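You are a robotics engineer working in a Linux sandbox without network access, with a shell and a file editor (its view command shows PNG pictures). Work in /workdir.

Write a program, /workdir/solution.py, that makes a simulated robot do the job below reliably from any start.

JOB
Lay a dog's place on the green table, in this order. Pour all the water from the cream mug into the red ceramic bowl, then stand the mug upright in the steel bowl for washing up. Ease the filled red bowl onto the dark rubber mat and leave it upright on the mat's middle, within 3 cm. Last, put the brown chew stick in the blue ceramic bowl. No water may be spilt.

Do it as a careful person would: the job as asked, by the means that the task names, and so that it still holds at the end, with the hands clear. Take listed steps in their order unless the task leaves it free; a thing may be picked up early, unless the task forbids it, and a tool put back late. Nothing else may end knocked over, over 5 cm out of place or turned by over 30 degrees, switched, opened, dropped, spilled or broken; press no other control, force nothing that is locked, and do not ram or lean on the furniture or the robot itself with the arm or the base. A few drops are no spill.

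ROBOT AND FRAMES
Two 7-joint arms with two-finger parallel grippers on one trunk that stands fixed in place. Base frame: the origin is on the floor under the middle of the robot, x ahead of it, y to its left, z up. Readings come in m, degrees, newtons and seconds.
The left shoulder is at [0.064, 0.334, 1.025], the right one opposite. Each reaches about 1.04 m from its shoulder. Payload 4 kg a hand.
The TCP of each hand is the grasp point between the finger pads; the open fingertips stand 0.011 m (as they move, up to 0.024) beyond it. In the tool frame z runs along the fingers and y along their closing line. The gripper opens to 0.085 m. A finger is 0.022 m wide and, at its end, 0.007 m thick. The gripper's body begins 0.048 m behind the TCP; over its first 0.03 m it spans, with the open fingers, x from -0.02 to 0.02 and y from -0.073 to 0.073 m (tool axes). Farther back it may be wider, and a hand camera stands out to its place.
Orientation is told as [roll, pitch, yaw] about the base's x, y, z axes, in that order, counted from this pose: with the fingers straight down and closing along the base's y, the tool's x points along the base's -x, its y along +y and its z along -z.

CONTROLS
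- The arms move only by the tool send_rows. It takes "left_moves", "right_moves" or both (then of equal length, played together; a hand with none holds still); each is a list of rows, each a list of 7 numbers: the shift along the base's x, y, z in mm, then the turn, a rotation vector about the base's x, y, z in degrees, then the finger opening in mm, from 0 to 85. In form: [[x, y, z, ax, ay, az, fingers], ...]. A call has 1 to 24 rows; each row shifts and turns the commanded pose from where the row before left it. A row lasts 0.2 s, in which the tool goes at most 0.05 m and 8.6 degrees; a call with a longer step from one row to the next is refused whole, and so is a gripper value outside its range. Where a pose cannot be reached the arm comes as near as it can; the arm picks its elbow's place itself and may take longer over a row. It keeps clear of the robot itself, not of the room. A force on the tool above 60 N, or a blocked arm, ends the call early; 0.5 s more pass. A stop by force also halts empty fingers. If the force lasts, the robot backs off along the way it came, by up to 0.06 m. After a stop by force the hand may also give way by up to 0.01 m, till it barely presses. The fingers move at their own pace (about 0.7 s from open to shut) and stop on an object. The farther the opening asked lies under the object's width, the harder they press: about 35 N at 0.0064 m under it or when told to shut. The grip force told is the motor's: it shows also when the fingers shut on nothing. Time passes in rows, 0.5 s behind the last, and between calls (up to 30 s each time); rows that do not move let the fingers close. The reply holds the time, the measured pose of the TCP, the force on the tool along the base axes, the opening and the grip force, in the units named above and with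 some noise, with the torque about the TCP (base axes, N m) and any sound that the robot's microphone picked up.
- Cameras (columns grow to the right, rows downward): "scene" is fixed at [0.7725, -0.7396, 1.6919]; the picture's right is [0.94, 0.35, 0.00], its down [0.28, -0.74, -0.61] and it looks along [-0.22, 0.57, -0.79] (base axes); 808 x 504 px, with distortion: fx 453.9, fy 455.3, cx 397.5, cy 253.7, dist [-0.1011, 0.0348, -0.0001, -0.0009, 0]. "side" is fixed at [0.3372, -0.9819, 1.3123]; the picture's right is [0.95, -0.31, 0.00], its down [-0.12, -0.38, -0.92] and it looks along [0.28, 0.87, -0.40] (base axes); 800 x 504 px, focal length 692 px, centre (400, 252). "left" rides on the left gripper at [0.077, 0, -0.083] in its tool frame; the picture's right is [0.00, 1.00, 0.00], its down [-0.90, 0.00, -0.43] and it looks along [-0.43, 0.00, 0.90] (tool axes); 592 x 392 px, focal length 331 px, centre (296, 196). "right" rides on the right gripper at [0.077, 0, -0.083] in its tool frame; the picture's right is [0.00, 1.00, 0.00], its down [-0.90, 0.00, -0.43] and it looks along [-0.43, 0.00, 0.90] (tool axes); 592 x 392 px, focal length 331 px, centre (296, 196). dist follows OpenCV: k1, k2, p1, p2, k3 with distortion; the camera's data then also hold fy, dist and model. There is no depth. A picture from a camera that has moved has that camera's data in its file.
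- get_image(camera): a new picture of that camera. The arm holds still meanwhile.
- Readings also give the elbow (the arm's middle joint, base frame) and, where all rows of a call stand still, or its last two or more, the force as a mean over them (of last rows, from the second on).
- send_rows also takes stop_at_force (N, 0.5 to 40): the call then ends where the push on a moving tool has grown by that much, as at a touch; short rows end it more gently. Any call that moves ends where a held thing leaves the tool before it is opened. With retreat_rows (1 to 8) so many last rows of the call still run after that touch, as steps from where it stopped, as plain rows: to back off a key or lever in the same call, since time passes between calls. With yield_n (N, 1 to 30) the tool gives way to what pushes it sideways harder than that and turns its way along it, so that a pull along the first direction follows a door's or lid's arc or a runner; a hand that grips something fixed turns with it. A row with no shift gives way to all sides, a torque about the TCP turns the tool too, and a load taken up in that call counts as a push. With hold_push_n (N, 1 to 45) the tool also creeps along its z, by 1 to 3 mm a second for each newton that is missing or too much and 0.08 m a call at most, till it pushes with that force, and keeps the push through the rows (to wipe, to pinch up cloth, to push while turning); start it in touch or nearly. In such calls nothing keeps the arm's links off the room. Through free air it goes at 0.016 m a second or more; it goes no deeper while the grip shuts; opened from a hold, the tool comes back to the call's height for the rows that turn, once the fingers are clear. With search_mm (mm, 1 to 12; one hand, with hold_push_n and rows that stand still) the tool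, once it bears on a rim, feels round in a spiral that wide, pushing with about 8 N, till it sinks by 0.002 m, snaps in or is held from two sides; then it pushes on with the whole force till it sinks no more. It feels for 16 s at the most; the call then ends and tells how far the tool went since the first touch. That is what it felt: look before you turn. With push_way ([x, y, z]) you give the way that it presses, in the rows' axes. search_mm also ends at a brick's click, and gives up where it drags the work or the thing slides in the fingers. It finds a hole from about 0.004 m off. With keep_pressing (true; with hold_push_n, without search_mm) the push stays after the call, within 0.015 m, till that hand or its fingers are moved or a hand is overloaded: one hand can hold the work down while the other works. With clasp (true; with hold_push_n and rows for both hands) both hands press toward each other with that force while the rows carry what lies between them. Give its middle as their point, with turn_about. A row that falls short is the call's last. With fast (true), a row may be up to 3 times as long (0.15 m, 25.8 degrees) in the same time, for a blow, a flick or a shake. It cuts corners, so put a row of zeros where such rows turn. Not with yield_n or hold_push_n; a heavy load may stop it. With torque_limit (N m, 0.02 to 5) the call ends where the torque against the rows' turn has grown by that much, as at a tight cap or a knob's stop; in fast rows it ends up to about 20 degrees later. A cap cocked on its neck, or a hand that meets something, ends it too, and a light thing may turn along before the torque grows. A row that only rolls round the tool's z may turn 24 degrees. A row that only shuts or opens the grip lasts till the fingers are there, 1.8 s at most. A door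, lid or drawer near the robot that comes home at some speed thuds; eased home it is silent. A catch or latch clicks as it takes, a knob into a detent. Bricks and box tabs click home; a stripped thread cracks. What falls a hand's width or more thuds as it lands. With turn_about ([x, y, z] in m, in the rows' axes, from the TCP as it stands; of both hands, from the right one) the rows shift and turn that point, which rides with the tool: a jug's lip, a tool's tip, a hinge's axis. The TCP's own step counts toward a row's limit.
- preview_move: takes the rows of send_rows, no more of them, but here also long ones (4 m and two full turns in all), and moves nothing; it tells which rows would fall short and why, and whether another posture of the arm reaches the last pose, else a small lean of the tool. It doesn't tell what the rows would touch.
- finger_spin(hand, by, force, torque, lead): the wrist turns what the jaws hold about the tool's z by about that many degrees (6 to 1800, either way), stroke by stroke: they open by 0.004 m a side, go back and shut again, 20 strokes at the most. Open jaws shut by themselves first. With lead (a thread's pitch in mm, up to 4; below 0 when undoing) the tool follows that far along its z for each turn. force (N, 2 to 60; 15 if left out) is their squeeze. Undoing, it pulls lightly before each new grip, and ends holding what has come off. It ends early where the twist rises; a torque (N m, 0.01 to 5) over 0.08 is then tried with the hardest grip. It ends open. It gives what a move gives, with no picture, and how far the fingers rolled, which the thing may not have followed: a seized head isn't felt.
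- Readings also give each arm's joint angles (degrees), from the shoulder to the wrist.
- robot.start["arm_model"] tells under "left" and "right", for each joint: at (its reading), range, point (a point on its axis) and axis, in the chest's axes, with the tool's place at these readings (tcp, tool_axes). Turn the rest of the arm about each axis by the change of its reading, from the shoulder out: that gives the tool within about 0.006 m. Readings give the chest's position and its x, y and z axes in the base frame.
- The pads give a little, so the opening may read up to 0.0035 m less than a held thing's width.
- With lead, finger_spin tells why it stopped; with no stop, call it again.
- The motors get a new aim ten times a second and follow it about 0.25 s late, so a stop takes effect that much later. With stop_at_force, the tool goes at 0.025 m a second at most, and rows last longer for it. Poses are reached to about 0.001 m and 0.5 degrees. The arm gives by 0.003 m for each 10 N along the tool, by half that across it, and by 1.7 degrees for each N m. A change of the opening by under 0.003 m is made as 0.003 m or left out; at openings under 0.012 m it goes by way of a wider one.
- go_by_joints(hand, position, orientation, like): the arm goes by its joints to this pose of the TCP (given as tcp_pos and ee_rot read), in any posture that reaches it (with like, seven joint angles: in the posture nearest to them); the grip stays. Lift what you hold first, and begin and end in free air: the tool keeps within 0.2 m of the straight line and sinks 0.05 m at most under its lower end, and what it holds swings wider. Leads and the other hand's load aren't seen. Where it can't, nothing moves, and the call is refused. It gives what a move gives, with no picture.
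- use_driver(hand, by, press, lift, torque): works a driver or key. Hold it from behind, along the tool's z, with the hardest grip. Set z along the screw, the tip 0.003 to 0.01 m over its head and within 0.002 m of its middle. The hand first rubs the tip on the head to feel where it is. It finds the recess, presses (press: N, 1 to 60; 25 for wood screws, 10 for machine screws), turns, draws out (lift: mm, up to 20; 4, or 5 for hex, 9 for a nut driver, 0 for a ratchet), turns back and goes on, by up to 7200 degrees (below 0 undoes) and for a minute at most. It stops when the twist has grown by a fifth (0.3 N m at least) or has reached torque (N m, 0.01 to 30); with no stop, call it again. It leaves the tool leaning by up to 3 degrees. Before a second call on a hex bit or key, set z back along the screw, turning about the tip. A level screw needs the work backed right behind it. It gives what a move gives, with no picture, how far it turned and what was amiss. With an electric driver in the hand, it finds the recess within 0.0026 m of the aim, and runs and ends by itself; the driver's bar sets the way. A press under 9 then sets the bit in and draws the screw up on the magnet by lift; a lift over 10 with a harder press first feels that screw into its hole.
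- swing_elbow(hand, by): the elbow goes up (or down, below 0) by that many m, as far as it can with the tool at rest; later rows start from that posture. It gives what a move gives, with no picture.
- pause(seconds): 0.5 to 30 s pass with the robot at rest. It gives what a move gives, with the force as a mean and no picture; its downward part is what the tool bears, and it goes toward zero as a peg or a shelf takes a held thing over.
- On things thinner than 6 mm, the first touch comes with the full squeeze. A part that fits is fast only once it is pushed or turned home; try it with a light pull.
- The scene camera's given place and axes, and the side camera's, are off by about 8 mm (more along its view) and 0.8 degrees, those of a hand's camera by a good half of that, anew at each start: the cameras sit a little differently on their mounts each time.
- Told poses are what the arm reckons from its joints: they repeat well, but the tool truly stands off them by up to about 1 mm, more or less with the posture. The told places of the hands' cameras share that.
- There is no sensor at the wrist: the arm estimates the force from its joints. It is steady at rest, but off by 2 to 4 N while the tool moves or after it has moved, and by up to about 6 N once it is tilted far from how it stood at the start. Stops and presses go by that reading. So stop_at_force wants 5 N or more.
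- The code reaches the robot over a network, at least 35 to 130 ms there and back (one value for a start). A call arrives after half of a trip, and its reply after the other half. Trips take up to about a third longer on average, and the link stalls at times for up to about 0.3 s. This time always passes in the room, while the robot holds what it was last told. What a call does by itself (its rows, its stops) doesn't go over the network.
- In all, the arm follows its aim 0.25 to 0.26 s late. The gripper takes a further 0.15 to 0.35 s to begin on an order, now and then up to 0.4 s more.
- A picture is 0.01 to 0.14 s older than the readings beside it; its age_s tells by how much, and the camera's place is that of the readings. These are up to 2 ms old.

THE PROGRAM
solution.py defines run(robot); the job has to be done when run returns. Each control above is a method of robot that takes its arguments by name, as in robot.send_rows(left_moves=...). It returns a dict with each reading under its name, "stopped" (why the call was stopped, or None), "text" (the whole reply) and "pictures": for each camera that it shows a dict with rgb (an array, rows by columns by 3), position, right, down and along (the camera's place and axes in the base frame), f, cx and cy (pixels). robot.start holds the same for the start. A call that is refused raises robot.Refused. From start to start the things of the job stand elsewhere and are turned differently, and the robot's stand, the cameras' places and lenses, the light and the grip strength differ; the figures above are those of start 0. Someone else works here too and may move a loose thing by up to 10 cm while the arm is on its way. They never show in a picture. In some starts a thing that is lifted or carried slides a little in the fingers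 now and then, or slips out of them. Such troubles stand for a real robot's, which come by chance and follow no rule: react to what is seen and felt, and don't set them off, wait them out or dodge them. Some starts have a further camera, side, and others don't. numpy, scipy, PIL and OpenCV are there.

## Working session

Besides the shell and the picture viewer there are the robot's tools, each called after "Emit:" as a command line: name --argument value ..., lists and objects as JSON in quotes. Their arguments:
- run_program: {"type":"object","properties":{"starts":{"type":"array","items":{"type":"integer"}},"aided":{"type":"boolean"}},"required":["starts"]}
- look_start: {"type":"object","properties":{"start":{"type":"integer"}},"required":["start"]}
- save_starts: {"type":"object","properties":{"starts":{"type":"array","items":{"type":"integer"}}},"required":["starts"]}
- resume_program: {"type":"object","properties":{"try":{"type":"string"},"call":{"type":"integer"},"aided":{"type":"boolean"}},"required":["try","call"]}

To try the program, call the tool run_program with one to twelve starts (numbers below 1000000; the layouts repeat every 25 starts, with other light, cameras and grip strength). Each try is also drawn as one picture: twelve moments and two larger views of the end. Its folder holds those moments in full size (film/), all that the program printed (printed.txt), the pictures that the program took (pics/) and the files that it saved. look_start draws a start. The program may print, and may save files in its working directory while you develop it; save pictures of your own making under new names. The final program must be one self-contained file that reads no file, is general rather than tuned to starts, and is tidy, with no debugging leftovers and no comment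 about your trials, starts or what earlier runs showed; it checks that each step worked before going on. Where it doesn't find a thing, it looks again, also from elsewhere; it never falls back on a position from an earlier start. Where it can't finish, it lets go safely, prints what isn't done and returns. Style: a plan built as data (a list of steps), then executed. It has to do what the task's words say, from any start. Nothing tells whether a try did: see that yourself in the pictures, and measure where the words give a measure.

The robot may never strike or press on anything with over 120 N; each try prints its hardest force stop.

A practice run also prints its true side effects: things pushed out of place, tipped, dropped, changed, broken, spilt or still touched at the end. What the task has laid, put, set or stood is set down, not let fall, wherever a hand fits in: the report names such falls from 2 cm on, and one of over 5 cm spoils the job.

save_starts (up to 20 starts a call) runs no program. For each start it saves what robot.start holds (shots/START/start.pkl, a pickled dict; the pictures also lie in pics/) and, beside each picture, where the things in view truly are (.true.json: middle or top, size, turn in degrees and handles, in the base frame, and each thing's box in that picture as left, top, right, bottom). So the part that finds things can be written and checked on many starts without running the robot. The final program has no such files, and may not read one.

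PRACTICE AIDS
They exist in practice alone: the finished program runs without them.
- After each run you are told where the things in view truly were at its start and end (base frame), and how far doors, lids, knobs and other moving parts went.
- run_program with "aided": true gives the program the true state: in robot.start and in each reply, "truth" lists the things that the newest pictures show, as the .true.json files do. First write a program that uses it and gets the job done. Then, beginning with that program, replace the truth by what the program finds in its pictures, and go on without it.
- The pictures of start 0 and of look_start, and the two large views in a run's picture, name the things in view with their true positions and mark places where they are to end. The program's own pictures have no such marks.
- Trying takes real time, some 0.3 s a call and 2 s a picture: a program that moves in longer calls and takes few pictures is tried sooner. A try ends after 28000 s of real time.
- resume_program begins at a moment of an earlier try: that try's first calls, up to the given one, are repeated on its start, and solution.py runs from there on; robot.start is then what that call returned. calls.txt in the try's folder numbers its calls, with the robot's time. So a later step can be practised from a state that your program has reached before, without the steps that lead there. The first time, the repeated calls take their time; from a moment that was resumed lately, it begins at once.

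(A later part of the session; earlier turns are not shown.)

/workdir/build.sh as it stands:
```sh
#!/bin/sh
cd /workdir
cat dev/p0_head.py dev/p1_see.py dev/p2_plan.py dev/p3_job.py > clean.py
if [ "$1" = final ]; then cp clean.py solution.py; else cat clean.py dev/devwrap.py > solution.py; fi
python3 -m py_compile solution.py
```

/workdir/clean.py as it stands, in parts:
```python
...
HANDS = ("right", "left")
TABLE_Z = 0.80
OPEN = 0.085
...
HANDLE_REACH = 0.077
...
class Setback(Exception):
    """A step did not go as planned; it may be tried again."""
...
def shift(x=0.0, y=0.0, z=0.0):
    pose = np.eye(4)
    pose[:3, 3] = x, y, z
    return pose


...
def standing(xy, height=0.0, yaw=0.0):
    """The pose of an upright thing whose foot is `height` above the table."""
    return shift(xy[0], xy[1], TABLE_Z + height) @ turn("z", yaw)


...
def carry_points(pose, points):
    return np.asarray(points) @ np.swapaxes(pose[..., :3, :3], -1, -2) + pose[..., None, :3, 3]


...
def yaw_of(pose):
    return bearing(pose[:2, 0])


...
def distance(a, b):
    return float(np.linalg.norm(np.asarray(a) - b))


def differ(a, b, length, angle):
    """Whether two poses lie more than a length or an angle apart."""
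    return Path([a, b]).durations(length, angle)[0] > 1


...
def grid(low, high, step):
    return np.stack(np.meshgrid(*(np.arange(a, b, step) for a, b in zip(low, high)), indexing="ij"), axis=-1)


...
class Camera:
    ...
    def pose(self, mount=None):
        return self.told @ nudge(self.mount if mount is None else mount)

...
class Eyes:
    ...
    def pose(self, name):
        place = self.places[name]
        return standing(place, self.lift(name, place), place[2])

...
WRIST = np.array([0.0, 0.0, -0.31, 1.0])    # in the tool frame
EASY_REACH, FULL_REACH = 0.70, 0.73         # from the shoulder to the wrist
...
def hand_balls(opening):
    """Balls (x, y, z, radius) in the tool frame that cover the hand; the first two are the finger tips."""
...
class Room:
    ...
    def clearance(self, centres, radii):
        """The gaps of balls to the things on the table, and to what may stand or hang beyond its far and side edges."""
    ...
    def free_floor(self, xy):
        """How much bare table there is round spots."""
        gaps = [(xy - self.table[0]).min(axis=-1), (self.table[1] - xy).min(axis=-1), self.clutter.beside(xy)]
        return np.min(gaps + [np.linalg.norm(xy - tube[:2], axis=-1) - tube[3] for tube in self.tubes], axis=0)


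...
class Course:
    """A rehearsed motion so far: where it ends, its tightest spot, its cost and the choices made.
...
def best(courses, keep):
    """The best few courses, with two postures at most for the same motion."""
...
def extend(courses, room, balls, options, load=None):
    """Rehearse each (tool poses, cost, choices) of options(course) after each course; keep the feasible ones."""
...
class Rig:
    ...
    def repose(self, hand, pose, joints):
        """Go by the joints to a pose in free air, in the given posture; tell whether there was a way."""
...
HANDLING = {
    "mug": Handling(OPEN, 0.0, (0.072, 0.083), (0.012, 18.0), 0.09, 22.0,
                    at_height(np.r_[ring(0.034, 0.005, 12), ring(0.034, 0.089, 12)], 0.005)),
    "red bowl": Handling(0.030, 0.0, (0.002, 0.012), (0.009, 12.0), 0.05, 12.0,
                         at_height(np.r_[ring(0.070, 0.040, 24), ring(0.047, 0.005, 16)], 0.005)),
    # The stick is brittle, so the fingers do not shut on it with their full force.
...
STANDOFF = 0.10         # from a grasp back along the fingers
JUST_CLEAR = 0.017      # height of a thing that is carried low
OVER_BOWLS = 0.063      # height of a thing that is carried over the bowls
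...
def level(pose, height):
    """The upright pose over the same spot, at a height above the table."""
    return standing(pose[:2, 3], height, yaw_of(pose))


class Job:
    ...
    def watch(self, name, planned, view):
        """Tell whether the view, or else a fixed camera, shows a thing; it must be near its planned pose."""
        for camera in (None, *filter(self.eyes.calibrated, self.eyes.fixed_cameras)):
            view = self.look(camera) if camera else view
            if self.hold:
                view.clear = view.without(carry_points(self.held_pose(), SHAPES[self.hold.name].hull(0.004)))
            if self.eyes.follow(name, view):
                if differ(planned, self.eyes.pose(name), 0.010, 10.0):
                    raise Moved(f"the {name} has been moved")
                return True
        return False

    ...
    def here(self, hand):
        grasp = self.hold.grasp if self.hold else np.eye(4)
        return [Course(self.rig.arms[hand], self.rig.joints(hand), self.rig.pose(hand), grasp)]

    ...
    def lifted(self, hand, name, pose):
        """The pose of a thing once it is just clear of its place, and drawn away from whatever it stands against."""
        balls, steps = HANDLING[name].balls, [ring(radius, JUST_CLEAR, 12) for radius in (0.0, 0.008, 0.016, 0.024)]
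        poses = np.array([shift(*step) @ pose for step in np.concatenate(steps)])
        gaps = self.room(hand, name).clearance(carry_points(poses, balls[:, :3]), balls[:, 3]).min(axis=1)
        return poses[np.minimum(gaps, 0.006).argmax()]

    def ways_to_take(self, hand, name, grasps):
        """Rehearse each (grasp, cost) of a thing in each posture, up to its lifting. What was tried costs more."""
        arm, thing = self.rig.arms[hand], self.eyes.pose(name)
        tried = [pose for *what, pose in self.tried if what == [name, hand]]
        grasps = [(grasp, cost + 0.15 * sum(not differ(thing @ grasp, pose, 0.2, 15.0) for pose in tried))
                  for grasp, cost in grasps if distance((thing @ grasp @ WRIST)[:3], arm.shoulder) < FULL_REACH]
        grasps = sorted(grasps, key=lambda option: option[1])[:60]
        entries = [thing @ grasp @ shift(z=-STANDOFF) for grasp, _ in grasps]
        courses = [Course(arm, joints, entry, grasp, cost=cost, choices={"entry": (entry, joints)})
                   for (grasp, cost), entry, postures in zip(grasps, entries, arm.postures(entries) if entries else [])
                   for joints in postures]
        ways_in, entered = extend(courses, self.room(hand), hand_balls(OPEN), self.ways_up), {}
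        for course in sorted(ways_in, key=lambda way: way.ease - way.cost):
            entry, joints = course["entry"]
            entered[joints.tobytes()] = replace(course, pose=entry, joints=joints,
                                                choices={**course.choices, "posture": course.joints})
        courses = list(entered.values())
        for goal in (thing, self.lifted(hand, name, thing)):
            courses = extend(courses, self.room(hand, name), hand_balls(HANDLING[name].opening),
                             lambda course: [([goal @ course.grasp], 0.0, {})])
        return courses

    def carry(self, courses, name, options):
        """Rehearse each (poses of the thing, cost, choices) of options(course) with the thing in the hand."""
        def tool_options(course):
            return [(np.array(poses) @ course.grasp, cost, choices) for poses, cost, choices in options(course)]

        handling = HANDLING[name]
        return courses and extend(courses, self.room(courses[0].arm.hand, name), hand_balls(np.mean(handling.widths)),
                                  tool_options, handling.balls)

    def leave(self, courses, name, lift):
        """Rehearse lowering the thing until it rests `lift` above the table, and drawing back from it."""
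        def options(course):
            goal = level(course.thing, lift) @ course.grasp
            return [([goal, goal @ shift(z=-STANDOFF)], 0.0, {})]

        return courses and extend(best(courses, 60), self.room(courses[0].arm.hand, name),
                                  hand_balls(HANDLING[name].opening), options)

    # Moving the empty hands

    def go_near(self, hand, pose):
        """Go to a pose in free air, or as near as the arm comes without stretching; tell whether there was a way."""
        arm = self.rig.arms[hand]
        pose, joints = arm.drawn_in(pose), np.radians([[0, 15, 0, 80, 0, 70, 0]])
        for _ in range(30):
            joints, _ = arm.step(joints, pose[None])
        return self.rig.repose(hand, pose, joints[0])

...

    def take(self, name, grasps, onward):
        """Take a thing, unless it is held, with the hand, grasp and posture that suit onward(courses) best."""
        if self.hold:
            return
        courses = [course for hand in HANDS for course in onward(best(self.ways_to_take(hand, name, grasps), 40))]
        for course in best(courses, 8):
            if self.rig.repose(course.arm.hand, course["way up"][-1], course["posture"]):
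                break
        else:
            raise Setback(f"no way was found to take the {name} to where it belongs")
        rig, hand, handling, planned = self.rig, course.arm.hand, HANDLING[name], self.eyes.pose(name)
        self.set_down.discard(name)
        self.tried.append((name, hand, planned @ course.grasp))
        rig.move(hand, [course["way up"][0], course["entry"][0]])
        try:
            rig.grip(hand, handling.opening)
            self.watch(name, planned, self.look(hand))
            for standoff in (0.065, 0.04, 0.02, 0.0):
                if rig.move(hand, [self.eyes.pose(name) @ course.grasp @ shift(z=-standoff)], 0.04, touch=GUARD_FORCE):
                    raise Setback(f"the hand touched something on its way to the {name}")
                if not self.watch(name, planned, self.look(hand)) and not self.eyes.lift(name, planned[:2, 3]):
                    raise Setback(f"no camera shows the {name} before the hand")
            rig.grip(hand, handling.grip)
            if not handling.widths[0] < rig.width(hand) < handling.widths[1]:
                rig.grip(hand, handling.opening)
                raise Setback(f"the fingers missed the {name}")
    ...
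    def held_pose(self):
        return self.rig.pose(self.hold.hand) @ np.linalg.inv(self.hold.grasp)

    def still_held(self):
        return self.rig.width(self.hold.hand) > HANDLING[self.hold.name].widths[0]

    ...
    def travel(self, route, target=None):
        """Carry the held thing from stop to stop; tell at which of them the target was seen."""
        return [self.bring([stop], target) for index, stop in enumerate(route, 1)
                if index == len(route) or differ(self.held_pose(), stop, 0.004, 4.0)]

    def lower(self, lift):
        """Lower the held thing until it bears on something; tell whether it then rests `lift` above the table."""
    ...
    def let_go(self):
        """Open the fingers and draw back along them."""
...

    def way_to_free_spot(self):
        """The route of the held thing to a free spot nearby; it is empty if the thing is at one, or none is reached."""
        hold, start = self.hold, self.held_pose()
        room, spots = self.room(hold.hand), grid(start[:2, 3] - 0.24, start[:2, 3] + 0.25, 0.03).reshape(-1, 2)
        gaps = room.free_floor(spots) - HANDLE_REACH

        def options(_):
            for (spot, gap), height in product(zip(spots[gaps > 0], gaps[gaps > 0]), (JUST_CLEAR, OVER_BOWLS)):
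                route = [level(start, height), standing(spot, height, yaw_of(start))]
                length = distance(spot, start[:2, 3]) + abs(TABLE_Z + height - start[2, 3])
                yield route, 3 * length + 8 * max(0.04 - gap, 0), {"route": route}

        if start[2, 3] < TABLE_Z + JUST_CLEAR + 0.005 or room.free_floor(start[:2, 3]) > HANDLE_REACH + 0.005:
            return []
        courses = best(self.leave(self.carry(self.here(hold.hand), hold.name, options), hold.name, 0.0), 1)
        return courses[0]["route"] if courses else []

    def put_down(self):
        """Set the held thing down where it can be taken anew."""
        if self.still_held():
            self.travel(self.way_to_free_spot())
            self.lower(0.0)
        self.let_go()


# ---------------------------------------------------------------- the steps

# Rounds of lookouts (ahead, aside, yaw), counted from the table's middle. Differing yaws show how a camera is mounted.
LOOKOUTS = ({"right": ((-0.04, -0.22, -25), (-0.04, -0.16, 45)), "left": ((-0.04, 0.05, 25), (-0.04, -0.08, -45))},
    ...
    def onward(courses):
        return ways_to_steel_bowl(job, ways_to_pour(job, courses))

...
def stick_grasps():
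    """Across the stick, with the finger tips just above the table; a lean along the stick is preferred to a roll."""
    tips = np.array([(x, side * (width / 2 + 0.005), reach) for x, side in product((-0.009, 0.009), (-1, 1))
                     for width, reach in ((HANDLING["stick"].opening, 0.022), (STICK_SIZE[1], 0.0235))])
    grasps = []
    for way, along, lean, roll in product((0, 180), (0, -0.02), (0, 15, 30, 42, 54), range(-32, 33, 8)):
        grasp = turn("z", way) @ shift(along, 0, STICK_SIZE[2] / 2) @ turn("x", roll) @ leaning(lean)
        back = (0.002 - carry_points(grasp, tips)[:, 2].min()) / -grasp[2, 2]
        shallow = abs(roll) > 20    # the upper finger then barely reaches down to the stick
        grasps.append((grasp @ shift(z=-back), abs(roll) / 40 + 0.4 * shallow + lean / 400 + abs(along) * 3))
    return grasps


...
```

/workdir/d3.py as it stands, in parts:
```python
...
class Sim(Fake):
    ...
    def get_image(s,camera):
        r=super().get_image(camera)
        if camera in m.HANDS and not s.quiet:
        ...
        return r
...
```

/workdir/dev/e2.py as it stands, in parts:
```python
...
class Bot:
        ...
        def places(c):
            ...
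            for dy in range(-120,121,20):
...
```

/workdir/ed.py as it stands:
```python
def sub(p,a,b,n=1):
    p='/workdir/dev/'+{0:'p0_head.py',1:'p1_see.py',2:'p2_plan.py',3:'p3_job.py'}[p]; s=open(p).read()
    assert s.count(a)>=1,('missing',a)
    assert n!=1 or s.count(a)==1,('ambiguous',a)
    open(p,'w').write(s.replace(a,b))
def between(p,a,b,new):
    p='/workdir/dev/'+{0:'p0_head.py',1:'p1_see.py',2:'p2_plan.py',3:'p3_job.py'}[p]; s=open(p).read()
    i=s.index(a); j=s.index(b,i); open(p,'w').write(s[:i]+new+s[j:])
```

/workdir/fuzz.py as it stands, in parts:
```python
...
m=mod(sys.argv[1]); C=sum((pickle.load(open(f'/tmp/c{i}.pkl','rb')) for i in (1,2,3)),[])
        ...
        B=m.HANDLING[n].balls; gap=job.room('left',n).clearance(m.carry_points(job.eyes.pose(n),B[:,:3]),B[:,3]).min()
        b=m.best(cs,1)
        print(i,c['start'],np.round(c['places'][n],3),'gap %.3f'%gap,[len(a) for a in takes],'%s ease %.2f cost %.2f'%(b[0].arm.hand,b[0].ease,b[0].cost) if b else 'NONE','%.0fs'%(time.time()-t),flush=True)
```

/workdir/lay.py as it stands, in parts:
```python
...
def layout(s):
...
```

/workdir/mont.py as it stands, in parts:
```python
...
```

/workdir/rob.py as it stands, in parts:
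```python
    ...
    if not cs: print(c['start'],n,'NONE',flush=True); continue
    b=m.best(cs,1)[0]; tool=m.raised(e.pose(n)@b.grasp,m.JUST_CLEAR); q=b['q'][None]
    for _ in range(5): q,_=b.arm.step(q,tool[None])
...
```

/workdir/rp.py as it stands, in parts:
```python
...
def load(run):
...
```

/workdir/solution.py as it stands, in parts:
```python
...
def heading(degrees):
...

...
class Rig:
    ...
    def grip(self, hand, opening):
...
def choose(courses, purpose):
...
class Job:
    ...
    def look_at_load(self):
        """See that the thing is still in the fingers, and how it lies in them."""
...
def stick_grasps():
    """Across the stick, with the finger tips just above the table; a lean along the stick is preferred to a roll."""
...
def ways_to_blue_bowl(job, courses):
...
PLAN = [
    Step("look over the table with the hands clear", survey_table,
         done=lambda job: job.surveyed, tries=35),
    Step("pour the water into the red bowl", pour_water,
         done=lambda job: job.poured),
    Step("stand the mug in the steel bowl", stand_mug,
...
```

View /workdir/v/a.png

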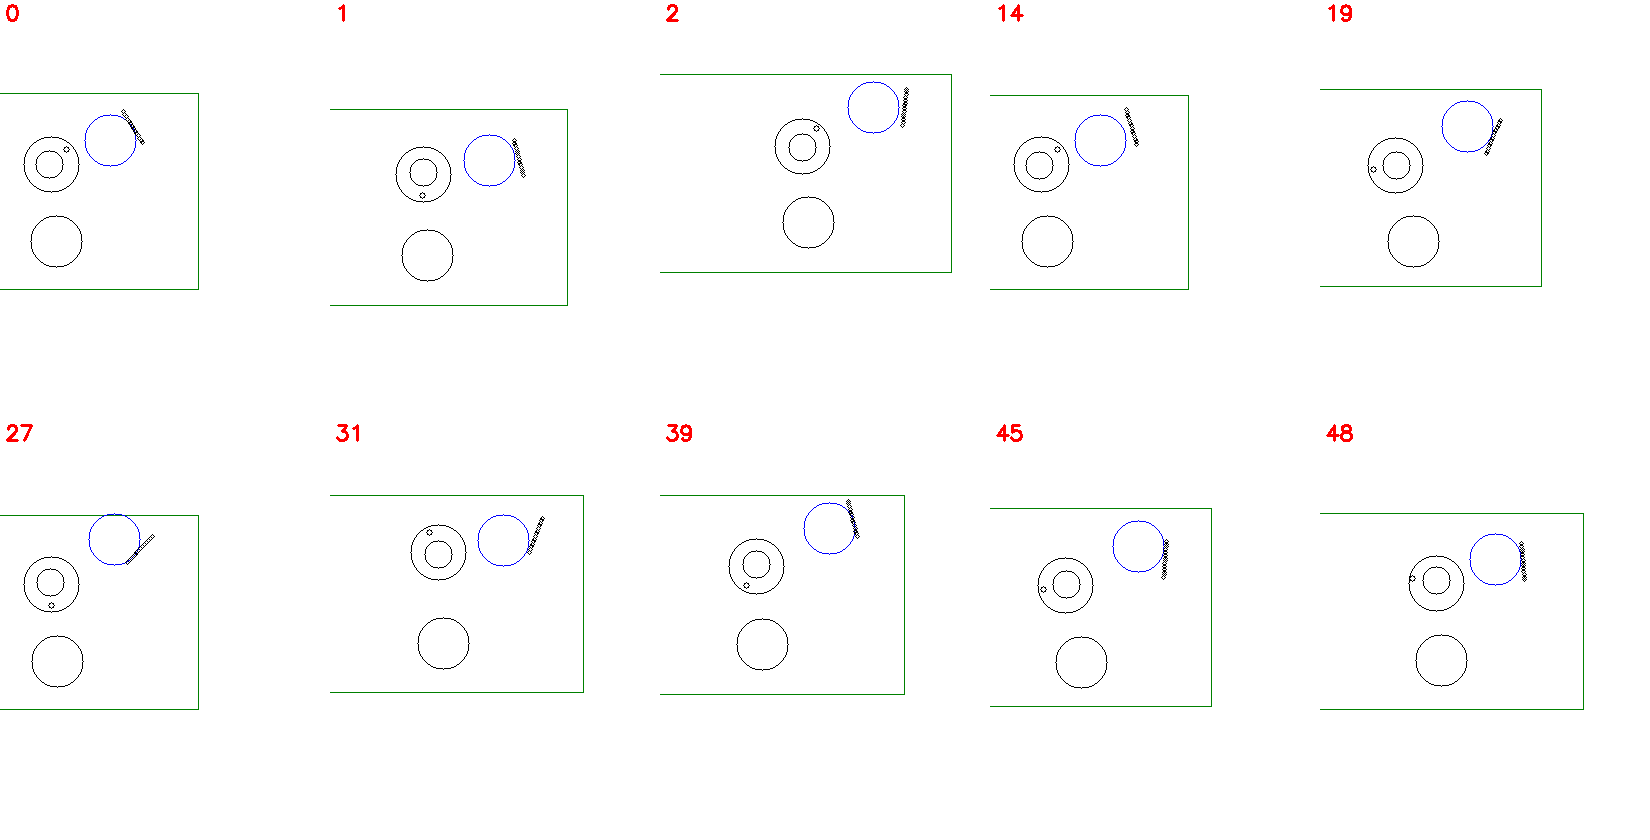

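```bash
cd /workdir && python3 - <<'EOF'
from ed import sub,between
between(3,'    def ways_to_take(self, hand, name, grasps):','    def carry(self, courses','''    def ways_to_take(self, hand, name, grasps):
        """Rehearse each (grasp, cost) of a thing in each posture, up to its lifting. What was tried costs more."""
        arm, thing = self.rig.arms[hand], self.eyes.pose(name)
        room, balls = self.room(hand, name), hand_balls(HANDLING[name].opening)
        tried = [pose for *what, pose in self.tried if what == [name, hand]]

        def fits(tool):
            return (distance((tool @ WRIST)[:3], arm.shoulder) < FULL_REACH
                    and room.clearance(carry_points(tool, balls[:, :3]), balls[:, 3]).min() > 0)

        grasps = [(grasp, cost + 0.15 * sum(not differ(thing @ grasp, pose, 0.2, 15.0) for pose in tried))
                  for grasp, cost in grasps if fits(thing @ grasp)]
        grasps = sorted(grasps, key=lambda option: option[1])[:60]
        entries = [thing @ grasp @ shift(z=-STANDOFF) for grasp, _ in grasps]
        courses = [Course(arm, joints, entry, grasp, cost=cost, choices={"entry": (entry, joints)})
                   for (grasp, cost), entry, postures in zip(grasps, entries, arm.postures(entries) if entries else [])
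                   for joints in postures]
        ways_in, entered = extend(courses, self.room(hand), hand_balls(OPEN), self.ways_up), {}
        for course in sorted(ways_in, key=lambda way: way.ease - way.cost):
            entry, joints = course["entry"]
            entered[joints.tobytes()] = replace(course, pose=entry, joints=joints,
                                                choices={**course.choices, "posture": course.joints})
        courses = list(entered.values())
        for goal in (thing, self.lifted(hand, name, thing)):
            courses = extend(courses, room, balls, lambda course: [([goal @ course.grasp], 0.0, {})])
        return best(courses, 40)

''')
sub(3,'''    # Moving the empty hands
''','''    def ways_to_free_spot(self, courses, name):
        """Rehearse setting the thing down on bare table nearby."""
        def options(course):
            start = course.thing
            spots = grid(start[:2, 3] - 0.24, start[:2, 3] + 0.25, 0.03).reshape(-1, 2)
            gaps = self.room(course.arm.hand, name).free_floor(spots) - HANDLE_REACH
            for (spot, gap), height in product(zip(spots[gaps > 0], gaps[gaps > 0]), (JUST_CLEAR, OVER_BOWLS)):
                route = [level(start, height), standing(spot, height, yaw_of(start))]
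                length = distance(spot, start[:2, 3]) + abs(TABLE_Z + height - start[2, 3])
                yield route, 3 * length + 8 * max(0.04 - gap, 0), {"route": route}

        return self.leave(self.carry(best(courses, 6), name, options), name, 0.0)

    # Moving the empty hands
''')
between(3,'    def take(self, name, grasps, onward):','            if self.rig.repose(course.arm.hand','''    def take(self, name, grasps, onward):
        """Take a thing, unless it is held, with the hand, grasp and posture that suit onward(courses) best.

        If none suits, the thing is moved into the open, to be taken anew from there.
        """
        if self.hold:
            return
        ways = [self.ways_to_take(hand, name, grasps) for hand in HANDS]
        if courses := [course for of_hand in ways for course in onward(of_hand)]:
            return self.pick_up(name, courses)
        self.pick_up(name, [course for of_hand in ways for course in self.ways_to_free_spot(of_hand, name)])
        self.put_down(at_once=False)
        raise Setback(f"the {name} had to be moved into the open first")

    def pick_up(self, name, courses):
        """Grip and lift a thing by the best of the courses whose posture the arm can get into."""
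        for course in best(courses, 8):
''')
between(3,'    def way_to_free_spot(self):','\n\n# ---------------------------------------------------------------- the steps','''    def put_down(self, at_once):
        """Set the held thing down where it can be taken anew: at once, or else at a free spot if one is reached."""
        hold = self.hold
        if self.still_held():
            for course in [] if at_once else best(self.ways_to_free_spot(self.here(hold.hand), hold.name), 1):
                self.travel(course["route"])
            self.lower(0.0)
        self.let_go()
''')
sub(3,'''        if self.hold:
            self.put_down()
''','''        if self.hold:
            *spot, z = self.held_pose()[:3, 3]
            free = self.room(self.hold.hand).free_floor(np.array(spot)) > HANDLE_REACH + 0.005
            self.put_down(at_once=free or z < TABLE_Z + JUST_CLEAR + 0.005)
''')
sub(3,'''    grasps = []
    for way, along, lean, roll in product((0, 180), (0, -0.02), (0, 15, 30, 42, 54), range(-32, 33, 8)):
''','''    grasps, costs_along = [], {0.0: 0.0, -0.02: 0.06, -0.045: 0.8}
    for way, along, lean, roll in product((0, 180), costs_along, (0, 15, 30, 42, 54), range(-32, 33, 8)):
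''')
sub(3,"lean / 400 + abs(along) * 3))","lean / 400 + costs_along[along]))")
s=open('fuzz.py').read()
s=s.replace("        b=m.best(cs,1)\n","        via=''\n        if not cs: via='VIA '; cs=[x for a in takes for x in job.ways_to_free_spot(a,n)]\n        b=m.best(cs,1)\n").replace("[len(a) for a in takes],'%s ease","[len(a) for a in takes],via,'%s ease")
open('fuzz.py','w').write(s)
EOF
./build.sh final; awk 'length>120' solution.py
export OMP_NUM_THREADS=1 OPENBLAS_NUM_THREADS=1
(timeout 500 python3 rob.py old/final_v6.py x "stick" > /tmp/r_old.txt 2>&1;  timeout 500 python3 rob.py clean.py x "stick" > /tmp/r_new.txt 2>&1 ) & timeout 500 python3 fuzz.py clean.py stick 120 > /tmp/f_stick.txt 2>&1; wc -l /tmp/f_stick.txt; grep -a "NONE\|Error\|VIA" /tmp/f_stick.txt; wait
```

```text
120 /tmp/f_stick.txt
0 40519 [ 8.36000e-01 -3.00000e-02  2.11565e+02] gap -0.008 [16, 4] VIA  right ease 0.29 cost 2.17 1s
1 40313 [ 0.749 -0.19  14.858] gap -0.001 [40, 26] VIA  left ease 1.00 cost 2.06 3s
2 2000 [ 0.894 -0.349 -6.249] gap 0.006 [36, 0] VIA  right ease 0.56 cost 1.85 1s
14 13019 [ 8.3700e-01 -5.5000e-02  1.9679e+02] gap 0.013 [40, 20] VIA  right ease 0.73 cost 1.62 3s
19 20 [  0.809  -0.145 -22.764] gap -0.004 [24, 20] VIA  right ease 0.35 cost 1.77 1s
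27 8010 [ 8.30000e-01 -5.00000e-02  1.36333e+02] gap -0.008 [2, 0] VIA  right ease 0.74 cost 2.37 0s
31 20203 [  0.871  -0.238 -21.29 ] gap -0.002 [2, 0] VIA  right ease 0.18 cost 1.77 0s
39 20306 [ 0.918 -0.2   14.138] gap -0.008 [0, 0] VIA  NONE 0s
45 20920 [ 0.801 -0.151 -4.032] gap -0.004 [40, 40] VIA  left ease 0.93 cost 1.06 4s
48 40621 [  0.795  -0.23  184.456] gap -0.006 [40, 18] VIA  right ease 1.00 cost 1.83 2s
58 40621 [  0.751  -0.233 143.484] gap 0.011 [40, 40] VIA  right ease 1.00 cost 1.70 4s
60 20615 [ 0.79  -0.195 24.157] gap -0.008 [40, 28] VIA  right ease 0.80 cost 0.69 3s
62 20306 [ 0.905 -0.222 -6.731] gap 0.002 [6, 0] VIA  right ease 0.56 cost 2.72 0s
72 20306 [ 0.894 -0.214 31.883] gap -0.008 [40, 0] VIA  right ease 0.99 cost 1.57 2s
84 40700 [ 0.908 -0.337 24.525] gap -0.001 [40, 0] VIA  right ease 0.92 cost 1.72 1s
85 8010 [ 8.09000e-01 -4.10000e-02  1.54408e+02] gap -0.004 [40, 40] VIA  left ease 0.96 cost 1.28 3s
88 20409 [  0.788  -0.058 -26.278] gap -0.007 [6, 2] VIA  right ease 0.74 cost 2.42 1s
114 20 [  0.8    -0.135 -25.186] gap -0.008 [28, 26] VIA  right ease 0.63 cost 1.77 2s
118 10013 [ 0.777 -0.187 48.388] gap -0.004 [40, 2] VIA  right ease 0.32 cost 0.94 2s
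```

```bash
cd /workdir && wc -l /tmp/r_old.txt /tmp/r_new.txt; diff /tmp/r_old.txt /tmp/r_new.txt; sed -i 's/tool=m.raised(e.pose(n)@b.grasp,m.JUST_CLEAR)/tool=m.raised(e.pose(n)@b.grasp,m.JUST_CLEAR)/' rob.py
export OMP_NUM_THREADS=1 OPENBLAS_NUM_THREADS=1
timeout 560 python3 rob.py old/final_v6.py x "mug red bowl" > /tmp/r_old2.txt 2>&1 & timeout 560 python3 rob.py clean.py x "mug red bowl" > /tmp/r_new2.txt 2>&1; wait; wc -l /tmp/r_old2.txt /tmp/r_new2.txt;  diff /tmp/r_old2.txt /tmp/r_new2.txt
```

```text
  51 /tmp/r_old.txt
  51 /tmp/r_new.txt
 102 total
5c5
< 23 stick right ease 0.83 cost 0.33 roll 8 [0.67, 0.94]
---
> 23 stick right ease 0.80 cost 0.28 roll 8 [0.67, 0.94]
9c9
< 11014 stick right ease 0.72 cost 0.10 roll 0 [0.68, 0.74]
---
> 11014 stick right ease 0.74 cost 0.10 roll 0 [0.58, 0.74]
13c13
< 3002 stick right ease 0.42 cost 0.14 roll 0 [0.31, 0.51]
---
> 3002 stick right ease 0.63 cost 0.14 roll 0 [0.31, 0.51]
20c20
< 8010 stick left ease 0.88 cost 0.31 roll 8 [0.53, 1.0]
---
> 8010 stick left ease 0.90 cost 0.31 roll 8 [0.54, 1.0]
23c23
< 20101 stick right ease 0.53 cost 0.44 roll 16 [0.14, 0.74]
---
> 20101 stick right ease 0.52 cost 0.44 roll 16 [0.13, 0.74]
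25c25
< 20306 stick right ease 0.83 cost 0.28 roll 8 [0.57, 1.0]
---
> 20306 stick right ease 0.85 cost 0.28 roll 8 [0.57, 1.0]
29,30c29,30
< 20615 stick right ease 1.00 cost 0.44 roll 16 [1.0, 1.0]
< 20717 stick right ease 0.64 cost 0.12 roll 0 [0.74, 0.74]
---
> 20615 stick right ease 0.83 cost 0.27 roll 8 [0.51, 1.0]
> 20717 stick right ease 0.70 cost 0.11 roll 0 [0.5, 0.74]
42c42
< 40519 stick right ease 0.67 cost 0.31 roll 8 [0.41, 0.74]
---
> 40519 stick right ease 0.69 cost 0.28 roll 8 [0.39, 0.74]
   94 /tmp/r_old2.txt
   94 /tmp/r_new2.txt
  188 total
13c13
< 10013 red bowl right ease 1.00 cost 0.00 roll 16 [1.0, 0.99]
---
> 10013 red bowl right ease 1.00 cost 0.00 roll 16 [1.0, 1.0]
20c20
< 2000 mug right ease 0.87 cost 0.11 roll 0 [0.67, 1.0]
---
> 2000 mug right ease 0.89 cost 0.15 roll 0 [0.67, 0.99]
76c76
< 40313 red bowl right ease 1.00 cost 0.00 roll 16 [1.0, 0.98]
---
> 40313 red bowl right ease 1.00 cost 0.00 roll 16 [1.0, 1.0]
```

```bash
cd /workdir && cat > dev/hook_resume.py <<'EOF'


_logged_run = run
def run(robot):
    import pickle
    first = pickle.load(open('/workdir/shots/80818/start.pkl', 'rb'))
    for key in ('arm_model', 'chest axes', 'chest position'):
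        robot.start.setdefault(key, first[key])
    robot.start['pictures'] = {c: robot.get_image(camera=c)['pictures'][c] for c in first['pictures']}
    _logged_run(robot)
EOF
./build.sh; cat dev/hook_resume.py >> solution.py
```

```text
(no output)
```

Emit:
resume_program --try "048_start80818" --call 35

```text
start 80818: the program ran to its end; ended at 448 s after 198 calls; force stops 0; side effects: none; picture: runs/050_start80818/film.png
truly, at the start (base frame, m): mug middle [0.384, -0.18, 0.847], turned 180.0 degrees; dog bowl middle [0.544, -0.246, 0.822], turned -94.0 degrees; dog bowl middle [0.682, 0.09, 0.824], turned 180.0 degrees; counter mat middle [0.462, 0.07, 0.801], turned -90.0 degrees; chew stick middle [0.659, -0.066, 0.807], turned -90.0 degrees; dog bowl middle [0.787, -0.112, 0.822], turned -108.0 degrees; coat mask pail handle middle [0.531, 0.265, 0.937], turned to 42.3 degrees (shut -100.0, open 100.0); coat mask pail middle [0.517, 0.3, 0.856], turned -158.0 degrees; folding grooming table middle [0.6, 0.09, 0.4], turned 180.0 degrees; coat balm pail handle middle [0.823, 0.254, 0.904], turned to 100.0 degrees (shut -100.0, open 100.0)
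truly, at the end (base frame, m): mug middle [0.672, 0.089, 0.851], turned 168.0 degrees; dog bowl middle [0.465, 0.072, 0.824], turned -96.0 degrees; dog bowl middle [0.682, 0.09, 0.824], turned 180.0 degrees; counter mat middle [0.462, 0.07, 0.801], turned -90.0 degrees; chew stick middle [0.791, -0.113, 0.824], turned -119.0 degrees; dog bowl middle [0.788, -0.111, 0.822], turned -109.0 degrees; bath front flap middle [0.328, -0.641, 0.801], turned to -0.0 degrees (shut 0.0, open 88.0); coat mask pail handle middle [0.531, 0.265, 0.937], turned to 42.3 degrees (shut -100.0, open 100.0)
truly, parts that move: coat mask pail handle turns from -100 (shut) to 100 (open) degrees: 42.3 at the start, 42.3 to 42.3 on the way, 42.3 at the end; coat balm pail handle turns from -100 (shut) to 100 (open) degrees: 100 at the start, 100 to 100 on the way, 100 at the end; bath front flap turns from 0 (shut) to 88 (open) degrees: -0 at the start, -0 to -0 on the way, -0 at the end
[0] look  [14] pour  [44] stand [46]   slide mug 3.8 mm 8.6 deg
[55] look  [69] ease  [84]   slide red bowl 4.1 mm 0.6 deg
[141] look  [156] put t [175]   slide stick 2.0 mm 3.2 deg
[179] look  [194] the d real 584 s, cpu 38 s, 295 MB
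```

```bash
cd /workdir && cat > dev/hook_beside.py <<'EOF'


def dev_hooks():
    del PLAN[1:4]
    done = []
    _put = put_stick
    def put(job):
        if not done:
            job.take("stick", stick_grasps(), lambda courses: ways_to_blue_bowl(job, courses))
            done.append(1)
            rig, hand = job.rig, job.hold.hand
            bowl = job.eyes.places["blue bowl"][:2]
            def options(course):
                for way in range(-120, -59, 10):
                    for flip in (90, -90):
                        route = [level(course.thing, OVER_BOWLS), standing(bowl + 0.088 * heading(way), OVER_BOWLS, way + flip)]
                        yield route, abs(way + 85) / 100, {"route": route}
            course = choose(job.carry(job.here(hand), "stick", options), "emulate")
            job.travel(course["route"])
            print('  EMULATED drop of the stick')
            rig.grip(hand, HANDLING["stick"].opening); rig.grip(hand, HANDLING["stick"].grip)
            job.look_at_load()
        _put(job)
    PLAN[1] = replace(PLAN[1], action=put)
EOF
./build.sh; cat dev/hook_beside.py >> solution.py; python3 -m py_compile solution.py
```

```text
(no output)
```

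Emit:
run_program --starts '[90000,90006,90010,90013,90019,90020]'

```text
start 90000: the program ran to its end; ended at 309 s after 138 calls; force stops 0; side effects: stick was dropped, not set down; chew stick was let fall 6 cm into its place; picture: runs/051_start90000/film.png
truly, at the start (base frame, m): mug middle [0.488, -0.396, 0.847], turned -39.0 degrees; dog bowl middle [0.67, -0.305, 0.822], turned 180.0 degrees; dog bowl middle [0.78, -0.055, 0.824], turned 180.0 degrees; counter mat middle [0.56, -0.075, 0.801], turned -90.0 degrees; chew stick middle [0.912, -0.417, 0.807], turned -149.0 degrees; dog bowl middle [0.891, -0.257, 0.822], turned 70.0 degrees; coat mask pail handle middle [0.629, 0.12, 0.937], turned to 42.3 degrees (shut -100.0, open 100.0); coat mask pail middle [0.615, 0.155, 0.856], turned -158.0 degrees; bath front flap middle [0.378, -0.591, 0.801], turned to -0.0 degrees (shut 0.0, open 88.0)
truly, at the end (base frame, m): mug middle [0.488, -0.396, 0.847], turned -39.0 degrees; dog bowl middle [0.67, -0.305, 0.822], turned 180.0 degrees; dog bowl middle [0.78, -0.055, 0.824], turned 180.0 degrees; counter mat middle [0.56, -0.075, 0.801], turned -90.0 degrees; chew stick middle [0.916, -0.329, 0.807], turned -159.0 degrees; dog bowl middle [0.891, -0.257, 0.822], turned 70.0 degrees; bath front flap middle [0.378, -0.591, 0.801], turned to -0.0 degrees (shut 0.0, open 88.0)
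truly, parts that move: coat mask pail handle turns from -100 (shut) to 100 (open) degrees: 42.3 at the start, 42.3 to 42.3 on the way, 42.3 at the end; bath front flap turns from 0 (shut) to 88 (open) degrees: -0 at the start, -0 to -0 on the way, -0 at the end; coat balm pail handle turns from -100 (shut) to 100 (open) degrees: 100 at the start, 100 to 100 on the way, 100 at the end
[0] look  [14] put t [33]   EMULATED drop of the stick
[35]   setback: the stick has slipped out of the fingers
[35] look  [52] put t [52]   setback: no way was found to take the stick to where it belongs
[52] look  [64] put t [64]   setback: no way was found to take the stick to where it belongs
[64] look  [77] put t [77]   setback: no way was found to take the stick to where it belongs
[77] look  [89] put t [89]   setback: no way was found to take the stick to where it belongs
[89] look  [101] put t [101]   setback: no way was found to take the stick to where it belongs
[101] look  [113] put t [113]   setback: no way was found to take the stick to where it belongs
[113] look  [138] giving up: tried 7 times to put the stick in the blue bowl
[138] not done: put the stick in the blue bowl
real 305 s, cpu 23 s, 300 MB

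start 90006: the program ran to its end; ended at 206 s after 90 calls; force stops 0; side effects: none; picture: runs/051_start90006/film.png
truly, at the start (base frame, m): mug middle [0.5, -0.267, 0.847], turned 150.0 degrees; dog bowl middle [0.67, -0.176, 0.822], turned 180.0 degrees; dog bowl middle [0.78, 0.074, 0.824], turned 180.0 degrees; counter mat middle [0.56, 0.054, 0.801], turned -90.0 degrees; chew stick middle [0.9, -0.276, 0.807], turned -140.0 degrees; dog bowl middle [0.888, -0.134, 0.822], turned 96.0 degrees; coat mask pail handle middle [0.629, 0.249, 0.937], turned to 42.3 degrees (shut -100.0, open 100.0); coat mask pail middle [0.615, 0.284, 0.856], turned -158.0 degrees
truly, at the end (base frame, m): mug middle [0.5, -0.267, 0.847], turned 150.0 degrees; dog bowl middle [0.67, -0.176, 0.822], turned 180.0 degrees; dog bowl middle [0.78, 0.074, 0.824], turned 180.0 degrees; counter mat middle [0.56, 0.054, 0.801], turned -90.0 degrees; chew stick middle [0.883, -0.14, 0.824], turned -171.0 degrees; dog bowl middle [0.883, -0.141, 0.822], turned 96.0 degrees; bath front flap middle [0.378, -0.541, 0.801], turned to -0.0 degrees (shut 0.0, open 88.0)
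truly, parts that move: coat mask pail handle turns from -100 (shut) to 100 (open) degrees: 42.3 at the start, 42.3 to 42.3 on the way, 42.3 at the end; bath front flap turns from 0 (shut) to 88 (open) degrees: -0 at the start, -0 to -0 on the way, -0 at the end; coat balm pail handle turns from -100 (shut) to 100 (open) degrees: 100 at the start, 100 to 100 on the way, 100 at the end
[0] look  [14] put t [33]   EMULATED drop of the stick
[35]   setback: the stick has slipped out of the fingers
[35] look  [39]   refused go_by_joints: it found no way there; nothing moved
[52] put t [75] look  [90] the d real 202 s, cpu 18 s, 295 MB

start 90010: the program ran to its end; ended at 417 s after 187 calls; force stops 0; side effects: none; picture: runs/051_start90010/film.png
truly, at the start (base frame, m): mug middle [0.459, -0.113, 0.847], turned -177.0 degrees; dog bowl middle [0.636, -0.037, 0.822], turned 169.0 degrees; dog bowl middle [0.73, 0.203, 0.824], turned 180.0 degrees; counter mat middle [0.51, 0.183, 0.801], turned -90.0 degrees; chew stick middle [0.83, -0.135, 0.807], turned 112.0 degrees; dog bowl middle [0.862, 0.022, 0.822], turned 91.0 degrees; coat mask pail handle middle [0.579, 0.378, 0.937], turned to 42.3 degrees (shut -100.0, open 100.0); coat mask pail middle [0.565, 0.413, 0.856], turned -158.0 degrees
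truly, at the end (base frame, m): mug middle [0.459, -0.113, 0.847], turned -177.0 degrees; dog bowl middle [0.636, -0.037, 0.822], turned 169.0 degrees; dog bowl middle [0.73, 0.203, 0.824], turned 180.0 degrees; counter mat middle [0.51, 0.183, 0.801], turned -90.0 degrees; chew stick middle [0.86, 0.019, 0.825], turned 175.0 degrees; dog bowl middle [0.862, 0.022, 0.822], turned 91.0 degrees; coat mask pail handle middle [0.579, 0.378, 0.937], turned to 42.3 degrees (shut -100.0, open 100.0); bath front flap middle [0.328, -0.591, 0.801], turned to -0.0 degrees (shut 0.0, open 88.0)
truly, parts that move: coat mask pail handle turns from -100 (shut) to 100 (open) degrees: 42.3 at the start, 42.3 to 42.3 on the way, 42.3 at the end; bath front flap turns from 0 (shut) to 88 (open) degrees: -0 at the start, -0 to -0 on the way, -0 at the end; coat balm pail handle turns from -100 (shut) to 100 (open) degrees: 100 at the start, 100 to 100 on the way, 100 at the end
[0] look  [14] put t [33]   EMULATED drop of the stick
[35]   setback: the stick has slipped out of the fingers
[35] look  [52] put t [67]   setback: the fingers missed the stick
[67] look  [82] put t [96]   stop: stopped in row 7 (left hand): the held thing left the tool; the commanded pose is now the measured one
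[96]   setback: stopped in row 7 (left hand): the held thing left the tool; the commanded pose is now the measured one
[96] look  [113] put t [134]   setback: the stick had to be moved into the open first
[134] look  [149] put t [172] look  [187] the d real 413 s, cpu 30 s, 302 MB

start 90013: the program ran to its end; ended at 242 s after 101 calls; force stops 0; side effects: stick was dropped, not set down; picture: runs/051_start90013/film.png
truly, at the start (base frame, m): mug middle [0.423, -0.12, 0.847], turned 176.0 degrees; dog bowl middle [0.578, -0.16, 0.822], turned 180.0 degrees; dog bowl middle [0.703, 0.083, 0.824], turned 74.0 degrees; counter mat middle [0.468, 0.07, 0.801], turned -90.0 degrees; chew stick middle [0.786, -0.283, 0.807], turned 71.0 degrees; dog bowl middle [0.743, -0.107, 0.822], turned -1.0 degrees; coat mask pail handle middle [0.537, 0.265, 0.937], turned to 42.3 degrees (shut -100.0, open 100.0)
truly, at the end (base frame, m): mug middle [0.423, -0.12, 0.847], turned 176.0 degrees; dog bowl middle [0.578, -0.16, 0.822], turned 180.0 degrees; dog bowl middle [0.703, 0.083, 0.824], turned 74.0 degrees; counter mat middle [0.468, 0.07, 0.801], turned -90.0 degrees; chew stick middle [0.701, -0.193, 0.807], turned 117.0 degrees; dog bowl middle [0.788, -0.195, 0.822], turned 1.0 degrees; bath front flap middle [0.378, -0.641, 0.801], turned to -0.0 degrees (shut 0.0, open 88.0); coat mask pail handle middle [0.537, 0.265, 0.937], turned to 42.3 degrees (shut -100.0, open 100.0)
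truly, parts that move: coat mask pail handle turns from -100 (shut) to 100 (open) degrees: 42.3 at the start, 42.3 to 42.3 on the way, 42.3 at the end; bath front flap turns from 0 (shut) to 88 (open) degrees: -0 at the start, -0 to -0 on the way, -0 at the end; coat balm pail handle turns from -100 (shut) to 100 (open) degrees: 100 at the start, 100 to 100 on the way, 100 at the end
[0] look  [14] put t [29]   slide stick 3.1 mm 1.9 deg
[33]   EMULATED drop of the stick
[35]   setback: the stick has slipped out of the fingers
[35] look  [52] put t [62]   setback: the hand touched something on its way to the stick
[62] look  [101] giving up: tipped over or nowhere to be seen: blue bowl
[101] not done: put the stick in the blue bowl
real 233 s, cpu 18 s, 290 MB

start 90019: the program ran to its end; ended at 288 s after 124 calls; force stops 0; side effects: stick was dropped, not set down; chew stick was let fall 6 cm into its place; picture: runs/051_start90019/film.png
truly, at the start (base frame, m): mug middle [0.456, -0.165, 0.847], turned -47.0 degrees; dog bowl middle [0.62, -0.046, 0.822], turned 180.0 degrees; dog bowl middle [0.73, 0.204, 0.824], turned 180.0 degrees; counter mat middle [0.51, 0.184, 0.801], turned -90.0 degrees; chew stick middle [0.88, -0.094, 0.807], turned -21.0 degrees; dog bowl middle [0.8, 0.034, 0.822], turned 180.0 degrees; coat mask pail handle middle [0.579, 0.379, 0.937], turned to 42.3 degrees (shut -100.0, open 100.0); coat mask pail middle [0.565, 0.414, 0.856], turned -158.0 degrees
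truly, at the end (base frame, m): mug middle [0.456, -0.165, 0.847], turned -47.0 degrees; dog bowl middle [0.62, -0.046, 0.822], turned 180.0 degrees; dog bowl middle [0.73, 0.204, 0.824], turned 180.0 degrees; counter mat middle [0.51, 0.184, 0.801], turned -90.0 degrees; chew stick middle [0.774, -0.036, 0.807], turned -17.0 degrees; dog bowl middle [0.8, 0.034, 0.822], turned 180.0 degrees; coat mask pail handle middle [0.579, 0.379, 0.937], turned to 42.3 degrees (shut -100.0, open 100.0); bath front flap middle [0.328, -0.591, 0.801], turned to -0.0 degrees (shut 0.0, open 88.0)
truly, parts that move: coat mask pail handle turns from -100 (shut) to 100 (open) degrees: 42.3 at the start, 42.3 to 42.3 on the way, 42.3 at the end; bath front flap turns from 0 (shut) to 88 (open) degrees: -0 at the start, -0 to -0 on the way, -0 at the end; coat balm pail handle turns from -100 (shut) to 100 (open) degrees: 100 at the start, 100 to 100 on the way, 100 at the end
[0] look  [14] put t [33]   EMULATED drop of the stick
[35]   setback: the stick has slipped out of the fingers
[35] look  [52] put t [52]   setback: no way was found to take the stick to where it belongs
[52] look  [64] put t [64]   setback: no way was found to take the stick to where it belongs
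[64] look  [76] put t [76]   setback: no way was found to take the stick to where it belongs
[76] look  [88] put t [88]   setback: no way was found to take the stick to where it belongs
[88] look  [100] put t [100]   setback: no way was found to take the stick to where it belongs
[100] look  [112] put t [112]   setback: no way was found to take the stick to where it belongs
[112] look  [124] giving up: tried 7 times to put the stick in the blue bowl
[124] not done: put the stick in the blue bowl
real 263 s, cpu 19 s, 301 MB

start 90020: the program ran to its end; ended at 192 s after 91 calls; force stops 0; side effects: none; picture: runs/051_start90020/film.png
truly, at the start (base frame, m): mug middle [0.457, -0.168, 0.847], turned 103.0 degrees; dog bowl middle [0.616, -0.146, 0.822], turned -176.0 degrees; dog bowl middle [0.728, 0.136, 0.824], turned 81.0 degrees; counter mat middle [0.508, 0.088, 0.801], turned -85.0 degrees; chew stick middle [0.79, -0.198, 0.807], turned 178.0 degrees; dog bowl middle [0.839, -0.073, 0.822], turned -89.0 degrees; coat mask pail handle middle [0.593, 0.315, 0.937], turned to 42.3 degrees (shut -100.0, open 100.0)
truly, at the end (base frame, m): mug middle [0.457, -0.168, 0.847], turned 103.0 degrees; dog bowl middle [0.616, -0.146, 0.822], turned -176.0 degrees; dog bowl middle [0.728, 0.136, 0.824], turned 81.0 degrees; counter mat middle [0.508, 0.088, 0.801], turned -85.0 degrees; chew stick middle [0.84, -0.072, 0.824], turned 178.0 degrees; dog bowl middle [0.839, -0.073, 0.822], turned -89.0 degrees; shampoo bottle middle [0.19, -0.675, 0.876], turned 180.0 degrees; lid middle [0.015, -0.68, 0.928], turned 180.0 degrees
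truly, parts that move: coat mask pail handle turns from -100 (shut) to 100 (open) degrees: 42.3 at the start, 42.3 to 42.3 on the way, 42.3 at the end; coat balm pail handle turns from -100 (shut) to 100 (open) degrees: 100 at the start, 100 to 100 on the way, 100 at the end
[0] look  [14] put t [33]   EMULATED drop of the stick
[35]   setback: the stick has slipped out of the fingers
[35] look  [53] put t [68]   slide stick 2.6 mm 3.4 deg
[76] look  [91] the d real 175 s, cpu 18 s, 298 MB
```

```bash
cd /workdir && ls runs/051_start90013/pics | grep png | tr '\n' ' '; sed -n 50,66p runs/051_start90013/calls.txt; cat pv.py | head -30; cat rp.py
```

```text
000_left.png 000_right.png 000_scene.png 000_side.png 005_scene.png 006_side.png 009_right.png 011_right.png 016_left.png 018_left.png 025_right.png 028_right.png 030_right.png 032_right.png 035_right.png 038_right.png 041_right.png 043_right.png 054_scene.png 055_side.png 058_right.png 060_right.png 064_left.png 067_left.png 073_right.png 075_right.png 078_right.png 085_scene.png 086_side.png 088_right.png 091_right.png 094_left.png 097_left.png 099_scene.png 100_side.png 102_right.png 104_right.png 108_left.png 110_left.png 112_scene.png 113_side.png 115_right.png 118_right.png 121_left.png 123_left.png 50 132.7 s go_by_joints
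51 132.8 s get_image
52 135.7 s go_by_joints
53 142.4 s go_by_joints
54 145.1 s send_rows
55 146.5 s send_rows
56 146.6 s get_image
57 149.2 s send_rows
58 149.2 s get_image
59 151.5 s send_rows
60 151.6 s get_image
61 153.3 s send_rows
62 155.7 s send_rows
63 158.4 s send_rows
64 163.2 s go_by_joints
65 165.0 s send_rows
66 165.1 s get_image
# usage: pv.py cols scale dir:name,name ...
import sys,cv2,glob
from mont import mont
ims=[]
for a in sys.argv[3:]:
    d,ns=a.split(':'); r,s=d.split('_'); d=f'runs/{int(r):03d}_start{s}/pics/'
    allp=sorted(glob.glob(d+'*.png'))
    for n in ns.split(','):
        if n.startswith('-'): fs=[allp[int(n)]]
        elif '-' in n: lo,hi=map(int,n.split('-')); fs=[f for f in allp if lo<=int(f.split('/')[-1][:3])<=hi]
        else: fs=glob.glob(d+f'{int(n):03d}_*.png')
        for f in fs:
            im=cv2.imread(f)[...,::-1].copy()
            if im.shape[1]>600: im=cv2.resize(im,(592,int(im.shape[0]*592/im.shape[1])),interpolation=cv2.INTER_AREA)
            cv2.putText(im,s+' '+f.split('/')[-1][:-4],(5,18),0,0.6,(255,255,0),2); ims.append(im)
mont(ims,int(sys.argv[1]),'/workdir/v/a.png',float(sys.argv[2]))
"""offline replay helpers"""
import pickle,glob,cv2,numpy as np,importlib.util,sys
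from lay import fromtruth
def load(run):
    run=str(run)
    if '_' in run and 'start' not in run: a,b=run.split('_'); run=f'{int(a):03d}_start{b}'
    d=glob.glob(f'/workdir/runs/{int(run):03d}_*')[0] if run.isdigit() else '/workdir/runs/'+run
    f=open(d+'/log.pkl','rb'); L=[]
    while True:
        try: e=pickle.load(f)
        except Exception: return L
        if isinstance(e,list): return e
        L.append(e)
def un(rep):
    r={k:v for k,v in rep.items() if k!='truth'}
    r['pictures']={c:{**{k:v for k,v in p.items() if k!='png'},'rgb':cv2.imdecode(p['png'],1)} for c,p in rep.get('pictures',{}).items()}
    return r
def mod(path='/workdir/clean.py'):
    spec=importlib.util.spec_from_file_location('m',path); m=importlib.util.module_from_spec(spec); sys.modules['m']=m; spec.loader.exec_module(m); return m
class End(BaseException): pass
class Fake:
    class Refused(Exception): pass
    def __init__(s,log,stop=None,hook=None): s.log=log; s.i=0; s.start=un(log[0][2]); s.stop=stop or len(log)-1; s.hook=hook
    def __getattr__(s,name):
        def f(**kw):
            if s.hook: s.hook(s.i)
            if s.i>=s.stop: raise End('end of log')
            s.i+=1; n,k,r=s.log[s.i]
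            if n!=name or k.get('camera')!=kw.get('camera'): raise End(f'mismatch at {s.i}: {n} {k.get("camera")} vs {name} {kw.get("camera")}')
            if 'refused' in r: raise s.Refused(r['refused'])
            return un(r)
        return f
def things(rep):
    t=rep.get('truth'); 
    if t is None: return []
    return t
```

```bash
cd /workdir && python3 pv.py 3 1 051_90013:64,73,75,78,85,88,91,94,97
```

```text
(no output)
```

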